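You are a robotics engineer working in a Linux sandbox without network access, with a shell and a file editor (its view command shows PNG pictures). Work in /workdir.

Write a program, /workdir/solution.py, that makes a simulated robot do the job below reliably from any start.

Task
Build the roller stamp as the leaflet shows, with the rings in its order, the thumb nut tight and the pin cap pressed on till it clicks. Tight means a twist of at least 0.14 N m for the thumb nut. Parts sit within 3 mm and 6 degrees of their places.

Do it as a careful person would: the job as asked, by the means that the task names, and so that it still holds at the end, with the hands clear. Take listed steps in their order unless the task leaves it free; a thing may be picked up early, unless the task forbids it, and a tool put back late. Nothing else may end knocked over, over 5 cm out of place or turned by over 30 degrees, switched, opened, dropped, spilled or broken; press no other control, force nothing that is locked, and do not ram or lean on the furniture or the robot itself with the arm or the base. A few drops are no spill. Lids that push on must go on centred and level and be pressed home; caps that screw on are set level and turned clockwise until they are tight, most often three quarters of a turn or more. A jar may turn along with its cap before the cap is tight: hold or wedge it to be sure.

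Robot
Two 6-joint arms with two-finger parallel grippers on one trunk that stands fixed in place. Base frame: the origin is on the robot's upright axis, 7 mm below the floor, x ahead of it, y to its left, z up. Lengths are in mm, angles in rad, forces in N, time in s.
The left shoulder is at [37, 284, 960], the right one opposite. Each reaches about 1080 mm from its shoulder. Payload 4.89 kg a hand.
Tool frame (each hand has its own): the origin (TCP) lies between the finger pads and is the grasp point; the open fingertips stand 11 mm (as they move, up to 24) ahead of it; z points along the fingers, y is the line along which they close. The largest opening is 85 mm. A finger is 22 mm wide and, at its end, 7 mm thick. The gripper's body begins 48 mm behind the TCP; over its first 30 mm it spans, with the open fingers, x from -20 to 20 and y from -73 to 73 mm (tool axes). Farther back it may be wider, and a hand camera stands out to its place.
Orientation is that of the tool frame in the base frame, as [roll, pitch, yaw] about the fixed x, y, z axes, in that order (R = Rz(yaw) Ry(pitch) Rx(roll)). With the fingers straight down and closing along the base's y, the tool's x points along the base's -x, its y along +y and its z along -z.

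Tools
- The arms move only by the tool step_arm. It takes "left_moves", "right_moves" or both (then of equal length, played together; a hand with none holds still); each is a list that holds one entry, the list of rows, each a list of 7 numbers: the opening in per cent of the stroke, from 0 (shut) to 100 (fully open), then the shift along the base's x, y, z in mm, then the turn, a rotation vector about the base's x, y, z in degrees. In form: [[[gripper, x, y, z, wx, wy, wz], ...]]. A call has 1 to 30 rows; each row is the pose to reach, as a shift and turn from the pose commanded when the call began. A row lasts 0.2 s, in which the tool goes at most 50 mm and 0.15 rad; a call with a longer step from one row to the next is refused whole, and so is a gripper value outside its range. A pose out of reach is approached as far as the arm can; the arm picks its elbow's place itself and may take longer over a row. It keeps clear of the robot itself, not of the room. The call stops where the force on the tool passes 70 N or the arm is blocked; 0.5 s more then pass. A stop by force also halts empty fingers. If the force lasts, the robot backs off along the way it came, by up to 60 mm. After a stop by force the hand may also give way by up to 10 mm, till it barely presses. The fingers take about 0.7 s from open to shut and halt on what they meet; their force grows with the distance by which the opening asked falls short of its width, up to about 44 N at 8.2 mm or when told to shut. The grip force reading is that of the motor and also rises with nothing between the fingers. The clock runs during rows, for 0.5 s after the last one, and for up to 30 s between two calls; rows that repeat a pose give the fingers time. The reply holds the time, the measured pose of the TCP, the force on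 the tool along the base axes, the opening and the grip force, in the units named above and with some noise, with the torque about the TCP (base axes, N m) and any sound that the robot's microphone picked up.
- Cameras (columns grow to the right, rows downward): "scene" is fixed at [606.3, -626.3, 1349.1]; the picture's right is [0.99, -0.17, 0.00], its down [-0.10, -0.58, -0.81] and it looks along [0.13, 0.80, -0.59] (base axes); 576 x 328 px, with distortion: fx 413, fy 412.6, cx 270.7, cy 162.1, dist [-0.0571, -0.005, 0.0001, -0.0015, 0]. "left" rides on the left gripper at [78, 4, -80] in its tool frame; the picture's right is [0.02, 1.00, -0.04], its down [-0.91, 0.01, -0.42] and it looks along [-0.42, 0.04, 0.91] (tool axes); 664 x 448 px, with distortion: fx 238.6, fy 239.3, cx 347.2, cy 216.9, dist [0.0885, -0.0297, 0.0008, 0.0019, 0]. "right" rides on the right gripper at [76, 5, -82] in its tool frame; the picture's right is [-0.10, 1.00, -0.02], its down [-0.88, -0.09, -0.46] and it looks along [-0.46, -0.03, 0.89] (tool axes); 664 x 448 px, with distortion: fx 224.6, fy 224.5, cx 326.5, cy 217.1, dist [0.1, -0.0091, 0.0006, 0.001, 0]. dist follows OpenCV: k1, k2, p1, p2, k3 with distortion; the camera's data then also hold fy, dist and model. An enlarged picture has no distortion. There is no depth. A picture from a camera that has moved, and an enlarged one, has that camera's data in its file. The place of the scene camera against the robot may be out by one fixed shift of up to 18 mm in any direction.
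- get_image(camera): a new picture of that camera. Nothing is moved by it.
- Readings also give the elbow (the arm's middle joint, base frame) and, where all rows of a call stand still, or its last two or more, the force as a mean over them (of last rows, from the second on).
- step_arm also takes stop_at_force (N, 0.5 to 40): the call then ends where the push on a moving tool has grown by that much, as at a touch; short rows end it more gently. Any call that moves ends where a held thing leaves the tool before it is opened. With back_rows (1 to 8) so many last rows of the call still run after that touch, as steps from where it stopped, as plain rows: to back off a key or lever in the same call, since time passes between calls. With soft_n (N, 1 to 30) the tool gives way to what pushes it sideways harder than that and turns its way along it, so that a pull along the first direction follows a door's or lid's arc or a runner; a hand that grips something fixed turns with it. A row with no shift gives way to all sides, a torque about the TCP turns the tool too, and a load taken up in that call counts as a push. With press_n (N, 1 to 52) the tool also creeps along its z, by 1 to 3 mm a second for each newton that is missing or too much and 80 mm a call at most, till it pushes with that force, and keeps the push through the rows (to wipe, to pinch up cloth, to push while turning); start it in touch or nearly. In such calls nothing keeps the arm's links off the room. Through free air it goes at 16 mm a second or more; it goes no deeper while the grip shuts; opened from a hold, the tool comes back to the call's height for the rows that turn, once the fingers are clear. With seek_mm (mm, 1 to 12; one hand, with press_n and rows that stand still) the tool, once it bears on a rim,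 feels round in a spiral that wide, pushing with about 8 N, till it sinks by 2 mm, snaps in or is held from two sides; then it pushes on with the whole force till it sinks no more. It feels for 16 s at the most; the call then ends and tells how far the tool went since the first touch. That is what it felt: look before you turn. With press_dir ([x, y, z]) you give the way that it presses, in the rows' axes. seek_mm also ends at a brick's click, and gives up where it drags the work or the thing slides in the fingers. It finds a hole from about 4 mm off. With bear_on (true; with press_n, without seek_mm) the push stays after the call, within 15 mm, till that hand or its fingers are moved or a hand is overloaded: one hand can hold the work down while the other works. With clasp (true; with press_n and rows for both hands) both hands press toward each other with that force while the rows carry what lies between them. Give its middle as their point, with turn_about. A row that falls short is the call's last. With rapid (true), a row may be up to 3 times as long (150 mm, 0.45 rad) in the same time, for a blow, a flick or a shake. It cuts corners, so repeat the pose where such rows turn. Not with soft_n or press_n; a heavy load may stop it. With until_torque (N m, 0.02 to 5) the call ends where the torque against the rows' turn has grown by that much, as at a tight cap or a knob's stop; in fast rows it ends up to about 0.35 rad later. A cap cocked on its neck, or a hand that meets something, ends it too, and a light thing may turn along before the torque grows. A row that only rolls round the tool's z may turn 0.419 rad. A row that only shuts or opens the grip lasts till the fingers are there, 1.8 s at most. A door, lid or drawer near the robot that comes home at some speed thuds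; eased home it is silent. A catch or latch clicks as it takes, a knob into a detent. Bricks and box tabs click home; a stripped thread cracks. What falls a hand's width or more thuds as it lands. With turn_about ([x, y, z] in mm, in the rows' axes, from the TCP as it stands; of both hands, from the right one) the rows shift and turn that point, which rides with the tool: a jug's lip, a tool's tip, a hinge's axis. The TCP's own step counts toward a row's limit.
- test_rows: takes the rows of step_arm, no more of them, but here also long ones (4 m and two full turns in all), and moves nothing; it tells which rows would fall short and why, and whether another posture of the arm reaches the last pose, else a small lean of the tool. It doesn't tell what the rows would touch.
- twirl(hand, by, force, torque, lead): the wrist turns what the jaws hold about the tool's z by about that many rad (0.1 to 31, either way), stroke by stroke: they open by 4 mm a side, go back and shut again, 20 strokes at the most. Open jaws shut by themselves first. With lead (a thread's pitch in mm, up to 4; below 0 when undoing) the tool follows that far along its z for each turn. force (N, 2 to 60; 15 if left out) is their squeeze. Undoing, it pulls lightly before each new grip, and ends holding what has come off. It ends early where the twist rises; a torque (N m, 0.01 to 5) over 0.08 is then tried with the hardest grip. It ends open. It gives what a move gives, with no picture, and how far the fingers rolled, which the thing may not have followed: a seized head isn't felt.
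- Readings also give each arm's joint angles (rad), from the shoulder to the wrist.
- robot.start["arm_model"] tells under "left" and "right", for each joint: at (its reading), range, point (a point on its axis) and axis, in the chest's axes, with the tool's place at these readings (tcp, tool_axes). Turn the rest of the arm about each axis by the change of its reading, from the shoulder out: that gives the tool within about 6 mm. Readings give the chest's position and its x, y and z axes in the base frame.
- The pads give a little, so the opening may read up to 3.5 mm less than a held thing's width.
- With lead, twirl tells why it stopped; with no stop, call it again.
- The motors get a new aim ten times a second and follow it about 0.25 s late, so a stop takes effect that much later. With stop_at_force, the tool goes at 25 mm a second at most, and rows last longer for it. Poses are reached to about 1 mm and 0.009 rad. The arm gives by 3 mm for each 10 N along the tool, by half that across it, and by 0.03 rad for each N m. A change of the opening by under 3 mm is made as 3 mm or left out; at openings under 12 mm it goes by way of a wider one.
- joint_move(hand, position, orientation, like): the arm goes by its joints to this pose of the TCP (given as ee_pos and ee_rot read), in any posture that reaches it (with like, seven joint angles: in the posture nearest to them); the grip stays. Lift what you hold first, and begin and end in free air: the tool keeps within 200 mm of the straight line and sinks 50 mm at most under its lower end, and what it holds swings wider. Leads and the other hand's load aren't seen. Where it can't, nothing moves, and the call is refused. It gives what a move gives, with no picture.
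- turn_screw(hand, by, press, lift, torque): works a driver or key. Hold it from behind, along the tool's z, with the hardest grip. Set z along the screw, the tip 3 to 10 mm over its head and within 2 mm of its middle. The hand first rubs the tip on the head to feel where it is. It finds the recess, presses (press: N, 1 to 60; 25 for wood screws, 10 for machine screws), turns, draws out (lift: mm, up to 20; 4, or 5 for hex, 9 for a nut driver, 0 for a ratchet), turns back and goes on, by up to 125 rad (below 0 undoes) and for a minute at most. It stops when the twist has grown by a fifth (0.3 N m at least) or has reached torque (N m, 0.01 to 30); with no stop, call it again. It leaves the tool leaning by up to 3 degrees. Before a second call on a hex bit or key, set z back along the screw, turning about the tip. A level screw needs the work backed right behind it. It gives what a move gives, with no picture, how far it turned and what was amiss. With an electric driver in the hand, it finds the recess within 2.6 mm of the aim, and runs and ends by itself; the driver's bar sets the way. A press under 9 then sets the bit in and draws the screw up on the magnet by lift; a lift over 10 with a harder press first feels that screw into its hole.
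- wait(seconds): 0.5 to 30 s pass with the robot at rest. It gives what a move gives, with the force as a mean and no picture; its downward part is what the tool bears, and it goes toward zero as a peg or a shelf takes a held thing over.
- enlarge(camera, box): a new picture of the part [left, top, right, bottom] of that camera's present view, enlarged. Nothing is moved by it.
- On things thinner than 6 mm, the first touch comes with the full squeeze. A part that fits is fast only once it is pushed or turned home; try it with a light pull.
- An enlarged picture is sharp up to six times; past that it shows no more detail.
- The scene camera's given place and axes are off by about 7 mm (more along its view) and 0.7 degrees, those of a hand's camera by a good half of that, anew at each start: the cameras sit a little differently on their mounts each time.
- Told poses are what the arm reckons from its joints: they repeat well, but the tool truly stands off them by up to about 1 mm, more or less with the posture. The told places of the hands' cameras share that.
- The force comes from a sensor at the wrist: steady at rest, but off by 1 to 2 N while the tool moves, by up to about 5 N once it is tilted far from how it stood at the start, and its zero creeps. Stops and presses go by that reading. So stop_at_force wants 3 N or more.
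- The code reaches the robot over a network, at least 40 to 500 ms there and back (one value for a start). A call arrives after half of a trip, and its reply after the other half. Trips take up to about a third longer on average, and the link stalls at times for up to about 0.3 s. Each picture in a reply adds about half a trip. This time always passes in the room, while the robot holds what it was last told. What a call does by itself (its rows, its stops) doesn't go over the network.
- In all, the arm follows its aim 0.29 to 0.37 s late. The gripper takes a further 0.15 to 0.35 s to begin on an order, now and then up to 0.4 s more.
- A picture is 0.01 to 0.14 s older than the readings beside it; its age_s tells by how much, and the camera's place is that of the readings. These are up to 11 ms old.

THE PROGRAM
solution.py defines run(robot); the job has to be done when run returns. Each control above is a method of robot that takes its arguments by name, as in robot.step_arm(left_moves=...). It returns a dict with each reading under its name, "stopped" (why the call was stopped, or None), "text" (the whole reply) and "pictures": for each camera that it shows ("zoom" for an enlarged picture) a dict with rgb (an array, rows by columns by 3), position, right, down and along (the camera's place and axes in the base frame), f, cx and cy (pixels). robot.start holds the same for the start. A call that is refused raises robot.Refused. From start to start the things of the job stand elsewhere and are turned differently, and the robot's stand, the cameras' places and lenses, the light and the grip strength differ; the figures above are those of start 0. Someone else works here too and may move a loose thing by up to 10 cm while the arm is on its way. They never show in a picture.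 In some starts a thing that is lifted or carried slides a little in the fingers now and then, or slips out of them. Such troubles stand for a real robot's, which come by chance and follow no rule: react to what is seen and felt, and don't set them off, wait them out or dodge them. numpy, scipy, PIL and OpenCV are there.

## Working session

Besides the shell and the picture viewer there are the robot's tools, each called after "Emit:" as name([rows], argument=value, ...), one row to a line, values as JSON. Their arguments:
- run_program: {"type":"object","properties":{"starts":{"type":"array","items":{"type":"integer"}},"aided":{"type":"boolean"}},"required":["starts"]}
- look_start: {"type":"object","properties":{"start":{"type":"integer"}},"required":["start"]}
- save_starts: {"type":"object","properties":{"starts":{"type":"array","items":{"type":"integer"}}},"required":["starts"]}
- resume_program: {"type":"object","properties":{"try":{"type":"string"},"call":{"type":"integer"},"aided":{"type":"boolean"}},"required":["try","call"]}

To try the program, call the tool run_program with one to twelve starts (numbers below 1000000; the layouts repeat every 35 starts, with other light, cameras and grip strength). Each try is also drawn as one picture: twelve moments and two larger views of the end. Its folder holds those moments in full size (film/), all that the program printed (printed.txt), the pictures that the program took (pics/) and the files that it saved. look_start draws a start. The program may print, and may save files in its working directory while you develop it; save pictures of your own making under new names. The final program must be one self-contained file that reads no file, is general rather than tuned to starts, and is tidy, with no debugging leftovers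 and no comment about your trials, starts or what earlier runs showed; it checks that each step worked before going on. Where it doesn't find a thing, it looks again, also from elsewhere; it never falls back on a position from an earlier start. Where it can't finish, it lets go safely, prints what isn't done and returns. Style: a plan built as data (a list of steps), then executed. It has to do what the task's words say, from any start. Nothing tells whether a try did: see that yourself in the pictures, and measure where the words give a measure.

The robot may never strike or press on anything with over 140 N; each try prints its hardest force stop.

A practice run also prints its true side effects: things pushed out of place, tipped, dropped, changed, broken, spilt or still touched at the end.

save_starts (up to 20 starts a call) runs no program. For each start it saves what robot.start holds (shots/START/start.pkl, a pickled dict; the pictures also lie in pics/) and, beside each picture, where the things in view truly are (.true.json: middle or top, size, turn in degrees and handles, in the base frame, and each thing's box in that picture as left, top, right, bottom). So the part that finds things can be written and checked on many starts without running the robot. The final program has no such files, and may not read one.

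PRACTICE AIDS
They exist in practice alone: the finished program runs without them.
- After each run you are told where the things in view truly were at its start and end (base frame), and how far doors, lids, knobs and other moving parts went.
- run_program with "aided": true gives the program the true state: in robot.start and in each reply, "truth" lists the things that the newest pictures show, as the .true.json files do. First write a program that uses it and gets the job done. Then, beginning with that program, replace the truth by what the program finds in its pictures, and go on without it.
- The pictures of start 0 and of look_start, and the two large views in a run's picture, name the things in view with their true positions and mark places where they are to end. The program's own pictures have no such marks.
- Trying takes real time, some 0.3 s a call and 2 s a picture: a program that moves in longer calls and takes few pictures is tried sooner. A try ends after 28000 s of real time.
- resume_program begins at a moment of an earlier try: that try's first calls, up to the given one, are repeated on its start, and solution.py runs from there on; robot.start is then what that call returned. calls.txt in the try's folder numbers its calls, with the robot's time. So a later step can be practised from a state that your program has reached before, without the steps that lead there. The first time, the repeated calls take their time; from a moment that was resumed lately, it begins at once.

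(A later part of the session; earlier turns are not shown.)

```bash
cd /workdir && cat src/60_survey.py src/62_strays.py src/65_leaflet.py src/70_room.py
```

```text
# ------------------------------------------------------------------------- surveying the table

CELL = 3.0
GRID_X, GRID_Y = np.arange(420, 1200, CELL), np.arange(-600, 600, CELL)
GRID = np.stack(np.meshgrid(GRID_X, GRID_Y, [0.0], indexing="ij"), -1)[:, :, 0]
LEVELS = np.arange(0.0, 260.0, 6.0)


def cells_of(points):
    """Grid indices of points; those beyond the grid get its nearest cell."""
    cells = np.round((points[..., :2] - GRID[0, 0, :2]) / CELL).astype(int)
    return np.clip(cells[..., 0], 0, len(GRID_X) - 1), np.clip(cells[..., 1], 0, len(GRID_Y) - 1)


def tints(rgb):
    """Lightness, redness and blueness, as logarithms: shade and colour cast only add to them."""
    logs = np.log(rgb + 6)
    return np.stack([logs.mean(-1), logs[..., 0] - logs[..., 1], logs[..., 2] - logs[..., 1]], -1)


def sort_colours(view):
    """Sorts a view's pixels by colour, measured against the table top: the commonest green in it."""
    shades = tints(view.rgb)
    fingers = view.silhouette([view.gripper], 4)
    pool = shades[::3, ::3][~fingers[::3, ::3]]
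    pool = pool[pool[:, 1] < np.percentile(pool[:, 1], 12) + 0.06]
    light, red, blue = np.moveaxis(shades - np.median(pool, axis=0), -1, 0)
    grey = (red > 0.05) & (red < 0.38) & (blue > -0.04) & (blue < 0.4) & (2 * red + blue > 0.22)
    view.colours = {
        "open": ~fingers,
        "table": (np.abs(red) < 0.1) & (np.abs(blue) < 0.14) & (np.abs(2 * red + blue) < 0.17) & (light > -1),
        "red": (red > 0.62) & (blue > 0.1 - red),
        "blue": (blue > 0.3) & (blue - red > 0.42),
        "yellow": (blue < -0.33) & (red > 0.05) & (red < 0.3 - blue / 2),
        "green": (red < -0.09) & (red + blue < -0.22),
        "white": grey & (light > -0.15),
        "grey": grey & (light < 0.45),
        "dark": grey & (light < 0.1),
    }
    view.colours["mixed"] = ~view.colours["table"]
    view.colours = {name: mask & ~fingers for name, mask in view.colours.items()}
    view.shades = {"white": np.clip(0.2 + light / 0.5, 0, 1), "dark": np.clip(-light / 0.65, 0, 1)}
    return view


def marked(view, mask, points):
    """The mask's value where the view shows each of the points; nothing for those out of view."""
    pixels = view.project(points)
    column, row = np.moveaxis(np.clip(np.round(pixels), 0, view.lens.size - 1).astype(int), -1, 0)
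    return mask[row, column] * view.lens.covers(pixels)


def colour_slice(views, colour, z):
    """For each cell, the share of the views that show this colour at that height."""
    votes = sum(marked(view, view.colours[colour], GRID + z * UP) * 1.0 for view in views)
    voters = sum(marked(view, view.colours["open"], GRID + z * UP) * 1.0 for view in views)
    return votes / np.maximum(voters, 2)


def rough_table_height(views):
    """The height at which the views best agree on where the bare top is."""
    heights = min(view.eye[2] for view in views) - np.arange(200, 550, 3.0)

    def agreement(z):
        points = GRID[::2, ::2] + z * UP
        shared = np.all([marked(view, view.colours["open"], points) for view in views], axis=0)
        maps = [marked(view, view.colours["table"], points).astype(np.float32) for view in views]
        details = [bare - cv2.GaussianBlur(bare, (0, 0), 2) for bare in maps]
        return sum((one * other)[ndimage.binary_erosion(shared, iterations=3)].sum()
                   for one, other in itertools.combinations(details, 2))

    return max(heights, key=agreement) - RING_HEIGHT / 2


def likeness(views, thing, colour, others=(), unseen=0.0):
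    """How well the thing's silhouette covers the pixels of its colour around it, and no others."""
    shares = []
    for view in views:
        if not view.lens.covers(view.project(thing.middle), 5):
            continue
        inside = view.silhouette([thing])
        around = view.silhouette([thing], 2 + int(6 * view.pixels_per_mm(thing.position)))
        hidden = view.silhouette(others, 1, within=np.linalg.norm(thing.middle - view.eye))
        around &= view.colours["open"] & ~hidden & (inside | ~view.silhouette(others, 1))
        if (inside & around).sum() > 0.6 * inside.sum():
            coloured, inside = view.colours[colour][around], inside[around]
            shares.append((coloured & inside).sum() / (coloured | inside).sum())
    return np.median(shares) if shares else unseen


def footprint(thing, half=36):
    """The cells around the origin that the thing covers, seen from above."""
    mask = np.zeros((2 * half + 1,) * 2, np.uint8)
    for solid in thing.shape.solids:
        cells = np.round(8 * (thing.world(solid)[:, 1::-1] / CELL + half)).astype(np.int32)
        cv2.fillConvexPoly(mask, cv2.convexHull(cells), 1, shift=3)
    return mask > 0


def likely_places(views, kind, table, scale, count=4):
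    """The part, upright, where a patch of its colour and outline lies amid bare table."""
    coloured, bare = colour_slice(views, kind.colour, table + 6), colour_slice(views, "table", table)
    upright, matches = Thing(kind.shape, np.eye(4), scale), []
    things = [upright.centred(upright.middle * UP, spin(yaw)) for yaw in np.arange(0, max(kind.period, 1), 10)]
    for inside in map(footprint, things):
        around = ndimage.binary_dilation(inside, iterations=3) & ~inside
        matches.append(cv2.filter2D(coloured, -1, inside / inside.sum() - around / around.sum())
                       * (cv2.filter2D(bare, -1, around / around.sum()) > 0.3))
    match, which = np.max(matches, axis=0), np.argmax(matches, axis=0)
    peaks = map(tuple, np.argwhere((match == ndimage.maximum_filter(match, 9)) & (match > 0.2)))
    return [things[which[peak]].at(shifted(things[which[peak]].pose, GRID[peak] + table * UP))
            for peak in sorted(peaks, key=lambda peak: -match[peak])[:count]]


def neighbours(things, spot, radius=200.0):
    return [thing for thing in things if np.linalg.norm(thing.position - spot) < radius]


def sightings(views, kind, table, scale, others=(), slack=(5, 5, 1, 0, 0, 10)):
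    """Scored matches for an upright part in the survey's views."""
    scored = []
    for thing in likely_places(views, kind, table, scale):
        near = neighbours(others, thing.position, 140)
        if likeness(views, thing, kind.colour, near) > 0.25:
            for reach in (7.0, 4.0):
                thing = refine(views, thing, slack, near, reach)
            scored.append((likeness(views, thing, kind.colour, near) * support(views, thing, near), thing))
    return sorted(scored, key=lambda entry: -entry[0])


def overlap(one, other):
    """Whether the middle of either thing lies over or under the other."""
    return any(a.hides((b.middle - 200 * UP)[None], b.middle + 200 * UP, 2.0)[0] for a, b in ((one, other), (other, one)))


def find_parts(views, kinds, table, scale, others=()):
    """The parts that stand upright on the table; where two fit one spot, the better match takes it."""
    scored = [(score, name, thing) for name, kind in kinds.items()
              for score, thing in sightings(views, kind, table, scale, others)]
    found = {}
    for score, name, thing in sorted(scored, key=lambda entry: -entry[0]):
        if score > 0.25 and name not in found and not any(overlap(thing, other) for other in (*others, *found.values())):
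            found[name] = thing
    return found


def clutter_heights(views, table, things):
    """How high everything but these things may rise in each cell, and which cells lie on the table.

    A point is empty if some view shows the bare top behind it.
    """
    bare = []
    for view in views:
        labels, _ = ndimage.label(ndimage.binary_opening(view.colours["table"]))
        broad = (labels > 0) & (np.bincount(labels.ravel())[labels] > 1500)
        bare.append(broad | (view.silhouette(things, 3) & view.colours["open"]))
    heights = np.full(GRID.shape[:2], LEVELS[-1])
    for level in LEVELS[:24]:
        open_cells = heights > level
        points = GRID[open_cells] + (table + level) * UP
        empty = np.any([marked(view, mask, points) for view, mask in zip(views, bare)], axis=0)
        heights[open_cells] = np.where(empty, level, LEVELS[-1])
    heights = ndimage.grey_opening(ndimage.grey_closing(heights, size=5), size=2)
    labels, _ = ndimage.label(heights == 0)
    top = labels == 1 + np.bincount(labels.ravel(), minlength=2)[1:].argmax()
    hull = cv2.fillConvexPoly(np.zeros(top.shape, np.uint8), cv2.convexHull(np.argwhere(top)[:, ::-1]), 1) > 0
    heights = np.minimum(heights, np.maximum(102, 2.5 * CELL * ndimage.distance_transform_edt(~top)))
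    heights[np.cumsum(ndimage.binary_erosion(hull, iterations=2, border_value=1), axis=0) == 0] = 0
    return heights, hull


# ------------------------------------------------------------------ parts that have gone astray


def coloured_space(views, points, colour, masked):
    """For each point, how well the views agree that it has this colour; they have no say where they show a masked thing."""
    votes, voters = 0.0, 0.0
    for view in views:
        shown = view.colours["open"] & ~view.silhouette(masked, 1)
        votes = votes + marked(view, shown * view.colours[colour] * view.shades.get(colour, 1.0), points)
        voters = voters + marked(view, shown, points)
    return (votes / np.maximum(voters, 2)) ** 2


def lumps(points, filled, credible, size, count=4):
    """The points at which a lump of this size is filled, the most credible first."""
    blur = size / 4 / (points[1, 1, 1] - points[0, 0, 0])
    near, wide, believed = (ndimage.gaussian_filter(volume, sigma, mode="constant")
                            for volume, sigma in ((filled, blur), (filled, 2 * blur), (credible, blur)))
    weights = (near - wide) * (0.02 + (believed / (near + 1e-6)) ** 2)
    peaks = map(tuple, np.argwhere((weights == ndimage.maximum_filter(weights, 7)) & (weights > 0)))
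    return [points[peak] for peak in sorted(peaks, key=lambda peak: -weights[peak])[:count]]


def all_ways_up(kind):
    """Turns that point a part's axis in directions spread evenly over the sphere, or over its upper half."""
    for index, height in enumerate(np.arange(1, -0.1 if kind.reversible else -1, -0.005)):
        yield turn(np.degrees(np.arccos(height)) * spin(137.5 * index)[:, 0])


def collides(thing, table, others):
    """Whether the thing would have to lie partly inside the table or inside one of the others."""
    points = thing.middle + 0.8 * (thing.surface - thing.middle)
    return thing.corners[:, 2].min() < table - 4 or any(other.contains(points).mean() > 0.15 for other in others)


def any_way_up(enlarged, views, kind, thing, table, others):
    """Fits a part that may lie in any way to enlarged views and the survey's views; gives a score and the fit."""
    turned, starts = [thing.centred(thing.middle, axes) for axes in all_ways_up(kind)], []
    for view in enlarged:
        placed = placements(view, turned, 0.3 * thing.size + 4, thing.size / 40)
        starts += sorted(placed[:40], key=lambda start: -likeness(views, start, kind.colour, others))[:3] + placed[:4]
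    starts += [] if kind.reversible else [start.reversed() for start in starts]
    fits = [(0.0, 0.0, thing)]
    for start in starts:
        fit = refine(enlarged + views, start, (4, 4, 4, 10, 10, 10), others, reach=thing.size / 16)
        coloured = likeness(views, fit, kind.colour, others)
        fit = search(enlarged[0], fit, 1.0, range(0, kind.period + 1, 5), others)
        fit, shown = best_fit(enlarged, [fit], (4, 4, 4, 5, 5, 5), others, reach=1.0)
        if coloured > 0.3 and not collides(fit, table, others):
            count = sum(len(expected_edges(view, fit, others).points) for view in enlarged)
            fit = fit.reversed() if kind.reversible and fit.tilt > 90 else fit
            fits.append(((shown - 0.4) * np.sqrt(coloured * count), shown * np.sqrt(coloured), fit.settled(table, 3.0)))
    return max(fits, key=lambda entry: entry[0])[1:]


# ------------------------------------------------------------------------- reading the leaflet


def printed_spots(views, colour, table):
    """The place and breadth of each patch of this colour that two views show well above the table."""
    patches = []
    for view in views:
        mask = ndimage.binary_closing(view.colours[colour], np.ones((5, 5)))
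        _, _, stats, middles = cv2.connectedComponentsWithStats(mask.astype(np.uint8))
        patches.append([(view.rays(middle)[0], area) for middle, area in zip(middles[1:], stats[1:, 4]) if area > 15])
    spots, eyes = [], np.array([view.eye for view in views])
    for (ray, area), (other_ray, other_area) in itertools.product(*patches):
        depths = np.linalg.lstsq(np.column_stack([ray, -other_ray]), eyes[1] - eyes[0], rcond=None)[0]
        ends = eyes + depths[:, None] * [ray, other_ray]
        point = ends.mean(0)
        breadths = np.sqrt([area, other_area]) / [view.pixels_per_mm(point) for view in views]
        if depths.min() > 100 and np.linalg.norm(ends[0] - ends[1]) < 8 and point[2] > table + 60:
            spots.append((point, breadths.min()))
    return sorted(spots, key=lambda spot: -spot[1])[:6]


def ring_order(views, table):
    """The rings' colours from the first to the last, or None.

    The leaflet has four panels a row, so the rings' panels, 3 to 6, end its first row and begin its second.
    """
    spots = {colour: printed_spots(views, colour, table) for colour in RING_COLOURS}
    best_breadth, best = 0.0, None
    for order in itertools.permutations(RING_COLOURS):
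        for chosen in itertools.product(*(spots[colour] for colour in order)):
            (third, fourth, fifth, sixth), breadths = zip(*chosen)
            across = fourth - third
            pitch = np.linalg.norm(across)
            if min(breadths) <= best_breadth or np.linalg.norm(sixth - fifth - across) > 0.15 * pitch:
                continue
            down = sixth + across - third
            if (across[1] < -0.8 * pitch and down[2] < -0.5 * pitch and np.linalg.norm(down) < 1.3 * pitch
                    and abs(down @ across) < 0.25 * pitch ** 2):
                best_breadth, best = min(breadths), order
    return best


# ---------------------------------------------------------------------- room to grip and to move

HOVER = 55.0  # above a grasp or a seat, for looking
SURE_HOLD = 1.5  # how far the fingertips should at least reach past the point by which a part is held
OPEN_BY, EASE_BY, SQUEEZE = 20.0, 8.0, 9.0  # openings against a part's width: to take it, to let go, to hold it


class Terrain:
    """How high things rise over the table, as they are and grown by wider and wider margins."""

    def __init__(self, clutter, table, things, failures):
        heights, self.failures = clutter + table, failures
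        for thing in things:
            points = thing.surface
            np.maximum.at(heights, cells_of(points), points[:, 2])
        self.layers = np.array([ndimage.maximum_filter(heights, size) for size in (1, 3, 5, 9)])

    def depths(self, points):
        """How deep the points sink into each layer."""
        return np.maximum((self.layers[(slice(None), *cells_of(points))] - points[:, 2]).max(1), 0)

    def crowding(self, points):
        """0 for points that are well clear, up to about 100 for points inside something."""
        return np.tanh(self.depths(points) / 15) @ (60, 25, 10, 5)

    def failures_at(self, pose):
        """How often a grasp has failed at about this pose."""
        changes = [inverse(failure) @ pose for failure in self.failures]
        return sum(np.linalg.norm(change[:3, 3]) < 15 and np.linalg.norm(turn_vector(change[:3, :3])) < 25 for change in changes)


def tool_directions(kind, thing, tilts):
    """The tool's axes with which the pads close level on the part."""
    for closing in kind.faces @ thing.pose[:3, :3].T:
        if abs(closing[2]) <= min(np.pi / len(kind.faces), 0.5):
            yield from (tool_axes(heading(closing) - 90, tilt) for tilt in tilts)


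def grasp_on(kind, thing, axes, final_up):
    """The tool's pose on a part: deep, but with the fingertips clear of the table as the part lies and as it is to lie.

    `final_up` is the direction in the part's frame that is to point up.
    """
    offsets, depths = np.mgrid[-4:4.1:0.5, kind.depth * thing.scale:-4:-0.25].reshape(2, -1)

    def lack_of_room(up):
        sideways, _, forward = up @ thing.pose[:3, :3].T @ axes
        height = (kind.hold @ up - (kind.shape.corners @ up).min()) * thing.scale
        return np.maximum(1.8 - height + offsets * sideways + 9 * abs(sideways) - depths * forward, 0)

    best = np.argmin(50 * lack_of_room(thing.pose[2, :3]) + lack_of_room(final_up)
                     + 5 * np.maximum(SURE_HOLD - depths, 0) - 0.3 * depths + 0.05 * abs(offsets))
    point = (offsets[best], 0, fingertip(kind.width * thing.scale) - depths[best])
    return pose_of(thing.world(kind.hold) - axes @ point, axes)


def awkwardness(terrain, hand, pose, opening):
    """What speaks against putting the hand at this pose; infinite where it can't be done."""
    lean = np.linalg.norm(swing(-UP, pose[:3, 2]))
    if lean > 65 or abs(pose[2, 1]) > 0.1 or not hand.reaches(pose, shifted(pose, 100 * UP)):
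        return np.inf
    stretch, roll = hand.posture(pose)
    strain = lean / 8 + abs(roll) / 50 + max(stretch - 700, 0) / 40
    return terrain.crowding(hand.bulk(pose, opening)) + 40 * terrain.failures_at(pose) + strain


def grasp_cost(terrain, hand, kind, thing, grasp):
    """As awkwardness, and more for a shallow hold or for one at which the camera would not see the part."""
    hold, width = thing.world(kind.hold), kind.width * thing.scale
    depth = fingertip(width) - apply(inverse(grasp), hold)[2]
    sight = np.linspace((grasp @ hand.mount)[:3, 3] + HOVER * UP, hold, 40)[:-3]
    hidden = terrain.depths(sight)[0] > 0
    return awkwardness(terrain, hand, grasp, width + OPEN_BY) + 15 * max(SURE_HOLD - depth, 0) + 20 * hidden


@dataclass
class Transfer:
    cost: float
    hand: Hand
    kind: Kind
    thing: Thing
    grasp: np.ndarray  # the tool's pose where it takes the part
    release: np.ndarray  # and where it lets go
    final_up: np.ndarray


def best_transfer(terrain, hands, kind, thing, targets, tilts=(0,), worst=60.0):
    """The easiest way to take a part to one of the targets, or None; each target comes with a cost, cheapest first."""
    best, options = None, None
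    for cost, target in itertools.takewhile(lambda entry: entry[0] < worst, targets):
        if options is None:
            grasps = [grasp_on(kind, thing, axes, target[2, :3]) for axes in tool_directions(kind, thing, tilts)]
            options = [(grasp_cost(terrain, hand, kind, thing, grasp), hand, grasp) for hand in hands for grasp in grasps]
        for taking, hand, grasp in options:
            if cost + taking < worst:
                release = target @ inverse(thing.pose) @ grasp
                total = cost + taking + awkwardness(terrain, hand, release, kind.width * thing.scale + EASE_BY)
                if total < worst:
                    worst, best = total, Transfer(total, hand, kind, thing, grasp, release, target[2, :3])
    return best
```

```bash
cd /workdir && cat src/80_bench.py src/82_handling.py
```

```text
# ------------------------------------------------------------------------------- the workbench

LEVEL = 0.01  # the tilt of what is known to stand flat on the table
SEEN = 0.5  # the share of its edges that has to show for a part to count as seen


def surroundings(points, margin):
    return (np.reshape(points, (-1, 1, 3)) + margin * box((-1, 1), (-1, 1), (0,))).reshape(-1, 3)


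class Bench:
    """Both hands, and what is known of the table and the parts."""

    def __init__(self, robot):
        self.hands = [Hand(robot, side) for side in ("left", "right")]
        self.kinds = dict(KINDS)  # the handle's grows with what is put on it
        self.loose = {}  # name: thing; a part that is neither here nor mounted is in a hand or astray
        self.mounted = {}  # name: pose on the handle
        self.taken = None  # the name of the part last taken, and the tool's pose then
        self.failures = []  # the tool's poses at grasps that came to nothing
        self.order = None  # the rings' colours
        self.table, self.scale = None, 1.0
        self.top, self.clutter = None, None  # maps of the table and of what else stands on it
        self.first_views, self.first_places = None, None
        self.rounds = collections.Counter()

    def others(self, *names):
        return [thing for name, thing in self.loose.items() if name not in names]

    def terrain(self, *without):
        return Terrain(self.clutter, self.table, self.others(*without), self.failures)

    def width(self, name):
        return KINDS[name].width * self.scale

    def partner(self, hand):
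        return next(other for other in self.hands if other is not hand)

    def nearest_hand(self, point):
        return min(self.hands, key=lambda hand: np.linalg.norm(hand.pose[:3, 3] - point))

    def on_handle(self, name):
        """The bare handle or a part on it."""
        return Thing(KINDS[name].shape, self.loose["handle"].pose @ self.mounted.get(name, np.eye(4)), self.scale)

    def stamp_without(self, name):
        return [self.on_handle(other) for other in ("handle", *self.mounted) if other != name]

    def note_mounted(self, name, post, height, yaw):
        handle, shape = self.loose["handle"], handle_shape()
        self.mounted[name] = pose_of(self.scale * np.array([post, 0, height]), spin(yaw - handle.yaw))
        for other, pose in self.mounted.items():
            shape.add(KINDS[other].shape, pose_of(pose[:3, 3] / self.scale, pose[:3, :3]))
        self.kinds["handle"] = replace(KINDS["handle"], shape=shape, colour="mixed")
        self.loose["handle"] = replace(handle, shape=shape)

    def aside(self, purpose):
        """A shift that is different each time that one looks again for the same purpose."""
        count = self.rounds[purpose]
        self.rounds[purpose] += 1
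        return 35 * (count > 0) * spin(130 * count)[:, 0]


# getting about


def park(hand):
    """Takes a hand up and to its own side."""
    goal = pose_of(hand.shoulder + (480, -30 * hand.sign, 70), tool_axes())
    hand.move(at_height(hand.pose, max(hand.pose[2, 3], goal[2, 3] - 130)), within=10.0)
    hand.move(goal, within=10.0)


def travel(bench, hand, goal):
    """Goes over whatever stands in the way, with the other hand out of it."""
    park(bench.partner(hand))
    terrain, height = bench.terrain(), goal[2, 3]
    for pose in [hand.pose, *hand.way(goal, stride=10.0)]:
        points = hand.bulk(pose, hand.opening)
        if hand.load:
            points = np.vstack([points, apply(pose, hand.load.surface)])
        height += terrain.depths(points + (height - pose[2, 3] - 12) * UP)[-1]
    hand.move(at_height(hand.pose, max(height, hand.pose[2, 3])))
    hand.move(at_height(goal, height))
    if terrain.depths(points)[1] > 0 and hand.lower(height - goal[2, 3], force=5):
        raise Setback(f"something is in the way of the {hand.side} hand")
    hand.move(goal)


# looking over the table


def look_from(hand, place, tilt=0.0):
    """A view from a place on the left, or from its mirror image for the right hand."""
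    hand.move(pose_of(place * (1, hand.sign, 1), tool_axes(0, tilt)), within=10.0)
    return sort_colours(hand.look())


def overview(bench, purpose):
    views, places = [], [(660, 290, 210), (815, 230, 210), (730, 50, 210)] + bench.aside(purpose) + bench.table * UP
    for hand in bench.hands:
        park(bench.partner(hand))
        park(hand)
        hand.set_grip(STROKE)
        views += [look_from(hand, place) for place in places]
    return views


def survey_table(bench):
    """Sets up the cameras, and finds the table's height, the kit's size and the parts."""
    views, aside = [], bench.aside("table")
    for hand in bench.hands:
        hand.set_grip(STROKE)
        views.append(look_from(hand, (680, 200, hand.shoulder[2] + 80) + aside))
        if calibrate(hand) < 0.75:
            raise Setback(f"the {hand.side} camera does not show its fingers clearly")
    bench.table = rough_table_height(views)
    views = overview(bench, "parts")
    rings = [thing for colour in RING_COLOURS for score, thing in
             sightings(views, KINDS[colour + " ring"], bench.table, 1.0, slack=(5, 5, 15, 0, 0, 10, 10))[:1] if score > 0.4]
    if len(rings) < 2:
        raise Setback("the rings are not to be seen")
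    bench.table, bench.scale = np.median([(ring.position[2], ring.scale) for ring in rings], axis=0)
    bench.loose = find_parts(views, KINDS, bench.table, bench.scale)
    bench.clutter, bench.top = clutter_heights(views, bench.table, bench.others())
    bench.first_views, bench.first_places = views, bench.others()


def read_leaflet(bench):
    views, place = [], (750, 80, bench.table + 320) + bench.aside("leaflet")
    for hand in reversed(bench.hands):
        park(bench.partner(hand))
        views.append(look_from(hand, place, tilt=48))
        park(hand)
    bench.order = ring_order(views, bench.table)
    if not bench.order:
        raise Setback("the leaflet can't be read")


def inspect(bench, views, name, spot):
    """Goes back to the two views that show a spot best, and enlarges it; gives a score and the part as it lies there."""
    thing = Thing(KINDS[name].shape, np.eye(4), bench.scale).centred(spot, np.eye(3))
    others = neighbours(bench.others(name), spot)

    def drawback(view):
        hidden = [other.hides(thing.surface, view.eye, 0.0) for other in others]
        hidden.append(~marked(view, view.colours["open"], thing.surface))
        return abs(np.linalg.norm(swing(UP, view.eye - spot)) - 28) + 60 * np.any(hidden, axis=0).mean()

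    views, enlarged = sorted(views, key=drawback)[:4], []
    for view in views[:2]:
        park(bench.partner(view.hand))
        view.hand.move(view.tool, within=10.0)
        enlarged.append(view.hand.look_at(surroundings(thing.corners, thing.size / 2)))
    return any_way_up(enlarged, views, KINDS[name], thing, bench.table, others)


def stray_spots(bench, views, name):
    """Where a part may have gone: lumps of its colour that are new and rest on something, and then the posts."""
    colour, size = KINDS[name].colour, Thing(KINDS[name].shape, np.eye(4), bench.scale).size
    known = {**bench.loose, **{other: bench.on_handle(other) for other in bench.mounted}}
    points = GRID[:, :, None] + (bench.table + 4 + LEVELS[:17, None]) * UP
    filled = coloured_space(views, points, colour, [thing for other, thing in known.items() if KINDS[other].colour == colour])
    before = ndimage.maximum_filter(coloured_space(bench.first_views, points, colour, bench.first_places), 3)
    ground = ndimage.maximum_filter(bench.terrain().layers[0], int(size / CELL)) * bench.top
    credible = np.maximum(filled - 1.5 * before, 0) * (points[..., 2] < ground[..., None] + size + 6)
    return [*lumps(points, filled, credible, size), *bench.loose["handle"].world(box(POST_TOP, (0,), (70, 45, 20)))]


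def find_stray(bench, views, name):
    """Looks closer at each spot where the part may be, till it shows beyond doubt; else the best match counts."""
    best, terrain = 0.4, bench.terrain()
    for spot in stray_spots(bench, views, name):
        score, thing = inspect(bench, views, name, spot)
        if score > best and bench.top[cells_of(thing.middle)] and terrain.depths(thing.surface - 7 * UP)[1] > 0:
            best, bench.loose[name] = score, thing
        if best > 0.56:
            return


def find(bench, name):
    """Where a part is; if it has gone astray, the whole table is looked over anew."""
    def still_there(other):
        return likeness(views, bench.loose[other], bench.kinds[other].colour, bench.others(other), unseen=1.0) > 0.25

    if name not in bench.loose:
        views = overview(bench, name)
        if "handle" not in bench.loose or not still_there("handle"):
            bench.loose.pop("handle", None)
            for handle in find_parts(views, {"handle": bench.kinds["handle"]}, bench.table, bench.scale).values():
                bench.loose["handle"] = refine(views, handle, (5, 5, 10, 5, 5, 5), reach=4.0).settled(bench.table, 4.0)
        bench.loose = {other: thing for other, thing in bench.loose.items() if still_there(other)}
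        if "handle" in bench.loose and name != "handle":
            find_stray(bench, views, name)
        bench.clutter, bench.top = clutter_heights(views, bench.table, bench.others())
    if name not in bench.loose:
        raise Setback(f"the {name} is not to be seen")
    return bench.loose[name]


# looking from close by


def look_closely(bench, hand, name, earlier=()):
    """Brings a loose part's pose up to date from where the hand is, together with earlier views; gives the view."""
    thing, kind = bench.loose.pop(name), bench.kinds[name]
    others = neighbours(bench.others(), thing.position)
    view = hand.look_at(surroundings(thing.corners, 10))
    slack, span = (3, 3, 3, 4, 4, 5), {0: 0, 60: 30, 360: 10}[kind.period]
    if thing.tilt < LEVEL:
        slack, thing = (3, 3, 0.7, 0, 0, 5), thing.at(at_height(thing.pose, bench.table))
    starts = [thing, search(view, thing, 10, np.arange(-span, span + 1, 2), others)]
    thing, shown = best_fit([view, *earlier], starts, slack, others)
    if shown < SEEN * (0.8 if name == "handle" else 1):
        raise Setback(f"the {name} is no longer where it was")
    bench.loose[name] = thing
    return view


def look_at_mounted(bench, hand, name, points=None, yaws=(0,), slack=(1, 1, 0.5, 0, 0, 3)):
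    """The bare handle or a part on it, as an enlarged picture shows it."""
    thing, others = bench.on_handle(name), bench.stamp_without(name)
    view = hand.look_at(surroundings(thing.corners if points is None else thing.world(points), 6))
    starts = [search(view, thing.at(shifted(thing.pose, rise * UP)), 2.0, yaws, others) for rise in (-1.5, 0, 1.5)]
    thing, shown = best_fit([view], [thing, *starts], slack, others, reach=1.0)
    if shown < 0.6 * SEEN:
        raise Setback(f"the {name} does not show clearly")
    return thing


def look_at_load(hand):
    """Brings the pose of the part in the fingers up to date, for it may have slid."""
    thing = hand.load
    view = hand.look_at(surroundings(apply(hand.pose, thing.corners), 8)).in_tool_frame()
    starts = [thing.at(shifted(thing.pose, slide)) for slide in box((0, -3, 3), (0,), (-3, 0, 3, 6))]
    thing, shown = best_fit([view], starts, (2, 0.3, 2, 0, 2, 2), reach=1.5)
    if shown < SEEN:
        raise Setback("the part does not sit properly in the fingers")
    hand.load = thing


# ------------------------------------------------------------------------------ handling parts

EASY_REACH = 835.0  # from the shoulder, with the fingers straight down
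UPRIGHT = 6.0  # the greatest tilt at which a part is taken straight to its seat
TILTS = (0, -10, 10, -20, 20, -30, 30, -40, 40, -50, -60)


def squared_up(kind, thing):
    """A part in the tool frame, after the pads have pushed it to their middle and turned it flat against them."""
    normal = max(kind.faces @ thing.pose[:3, :3].T, key=lambda normal: normal[1])
    turned = thing.at(pose_of(axes=turn(swing(normal, (0, 1, 0))) @ thing.pose[:3, :3]))
    return thing.at(shifted(turned.pose, thing.world(kind.hold) * (1, 0, 1) - turned.world(kind.hold)))


def pick_up(bench, name, transfer):
    hand, kind, closing = transfer.hand, transfer.kind, transfer.grasp[:3, 1]
    width, tilt = kind.width * bench.scale, -swing(-UP, transfer.grasp[:3, 2]) @ closing

    def grasp():
        axes = max(tool_directions(kind, bench.loose[name], [tilt]), key=lambda axes: axes[:, 1] @ closing,
                   default=transfer.grasp[:3, :3])
        return grasp_on(kind, bench.loose[name], axes, transfer.final_up)

    bench.loose[name] = transfer.thing
    bench.failures.append(transfer.grasp)
    hand.set_grip(width + OPEN_BY)
    travel(bench, hand, shifted(transfer.grasp, HOVER * UP))
    from_above = look_closely(bench, hand, name)
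    hand.move(shifted(grasp(), HOVER * UP), within=1.0)
    if hand.lower(hand.pose[2, 3] - grasp()[2, 3], force=5) and hand.pose[2, 3] > grasp()[2, 3] + 4:
        del bench.loose[name]
        raise Setback(f"something is in the way of taking the {name}")
    look_closely(bench, hand, name, [from_above])
    hand.move(grasp(), FINE)
    hand.set_grip(width - SQUEEZE)
    thing = bench.loose.pop(name)
    if abs(hand.opening - width) > 4:
        raise Setback(f"the fingers did not close on the {name}")
    hand.load = squared_up(kind, thing.at(inverse(hand.pose) @ thing.pose))
    hand.clicked, bench.taken = False, (name, hand.pose)
    bench.failures.pop()


def let_go(hand):
    hand.load = None
    hand.set_grip(hand.opening + EASE_BY)


def put_down(bench, hand, name, release):
    travel(bench, hand, shifted(release, 15 * UP))
    hand.lower(25, force=4, stride=1.0)
    bench.loose[name] = hand.load.at(hand.pose @ hand.load.pose).settled(bench.table, 15.0)
    let_go(hand)
    hand.move(shifted(hand.pose, 40 * UP))


def free_places(bench, name, turns, cost):
    """Poses on the bare table for a part, in each of the turns; they come with their costs, cheapest first."""
    thing, places = bench.loose[name], []
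    room = CELL * ndimage.distance_transform_edt((bench.terrain(name).layers[0] < bench.table + 1) & bench.top)
    spots = GRID[::5, ::5][room[::5, ::5] > 20] + bench.table * UP
    for axes in turns:
        turned = thing.at(pose_of(axes=axes))
        gaps = room[cells_of(spots[:, None] + turned.surface[::7])].min(1)
        costs = cost(spots, axes) + 250 / np.clip(gaps, 1, 45) + np.linalg.norm(spots - thing.position, axis=1) / 30
        lift = -turned.corners[:, 2].min() * UP
        places += [(costs[index], pose_of(spots[index] + lift, axes)) for index in np.argsort(costs)[:80] if gaps[index] > 8]
    return sorted(places, key=lambda place: place[0])


def relocate(bench, name, ways):
    """Moves a part in the easiest of the ways: each is how to hold it, how it lies, and the places for it."""
    terrain, transfer = bench.terrain(name), None
    for kind, thing, places in ways:
        transfer = best_transfer(terrain, bench.hands, kind, thing, places, TILTS, transfer.cost if transfer else 300) or transfer
    if not transfer:
        del bench.loose[name]
        raise Setback(f"there is no way to take the {name}")
    pick_up(bench, name, transfer)
    left = transfer.hand.load.at(transfer.release @ transfer.hand.load.pose).settled(bench.table, 8.0)
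    put_down(bench, transfer.hand, name, left.pose @ inverse(transfer.hand.load.pose))


def lay_ready(bench, name, reluctance):
    """Sets a part down free and within easy reach.

    It is stood upright, or laid on its side if it was upside down.  Where that costs more than
    `reluctance` over just moving it, it is just moved.
    """
    thing, kind = bench.loose[name], KINDS[name]

    def places(up, surcharge=0):
        def cost(spots, axes):
            distances = np.min([hand.distance(spots) for hand in bench.hands], axis=0)
            return surcharge + np.maximum(distances - EASY_REACH + 30, 0) / 2 + 5 * (1 + axes[0, 2])

        lying = turn(swing(up, UP)) if up[2] > -0.999 else FINGERS_DOWN
        return free_places(bench, name, [spin(yaw) @ lying for yaw in range(0, 360, 30)], cost)

    ways = [(kind, thing, places(up)) for up in (faces(6) if thing.tilt > 135 else [UP])]
    if thing.tilt > 60 and kind.reversible:
        ways.append((kind, thing.reversed(), places(UP)))
    if thing.tilt > UPRIGHT:
        ways += [(hold, thing, places(thing.pose[2, :3], reluctance)) for hold in (kind, kind.by_its_ends())]
    relocate(bench, name, ways)


def brace(bench, handle):
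    """The hand that steadies the handle by its grip while the other one turns the nut, and its pose."""
    hand = max(bench.hands, key=lambda hand: -hand.sign * handle.pose[1, 0])
    return hand, grasp_on(replace(KINDS["handle"], hold=(-90, 0, 8)), handle, tool_axes(handle.yaw, 35), UP)


def unhandiness(bench, spots, axes):
    """How far the handle's posts would be out of easy reach, and how far its grip from pointing to one side."""
    posts = [spots + post * bench.scale * axes[:, 0] for post in POST_TOP]
    beyond = np.max([hand.distance(points) for hand in bench.hands for points in posts], axis=0) - EASY_REACH
    return np.maximum(beyond, 0) + 2 * max(abs(abs(heading(axes[:, 0])) - 72) - 28, 0)


def place_handle(bench):
    """Sees to it that both hands can work on the handle where it lies."""
    handle = find(bench, "handle")
    terrain = bench.terrain(*(name for name in KINDS if name not in ("ink roller", "pin cap")))

    def workable(pose, tolerance):
        return (unhandiness(bench, pose[:3, 3], pose[:3, :3]) < tolerance
                and awkwardness(terrain, *brace(bench, handle.at(pose)), bench.width("handle") + OPEN_BY) < tolerance + 5)

    if handle.tilt > LEVEL or not workable(handle.pose, 40 if bench.mounted else 20):
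        places = free_places(bench, "handle", [spin(yaw) for yaw in range(0, 360, 10)],
                             lambda spots, axes: unhandiness(bench, spots, axes) + abs(wrap(heading(axes[:, 0]) - handle.yaw)) / 30)
        relocate(bench, "handle", [(bench.kinds["handle"], handle, (place for place in places if workable(place[1], 15)))])
        look_closely(bench, bench.nearest_hand(bench.loose["handle"].position), "handle")
```

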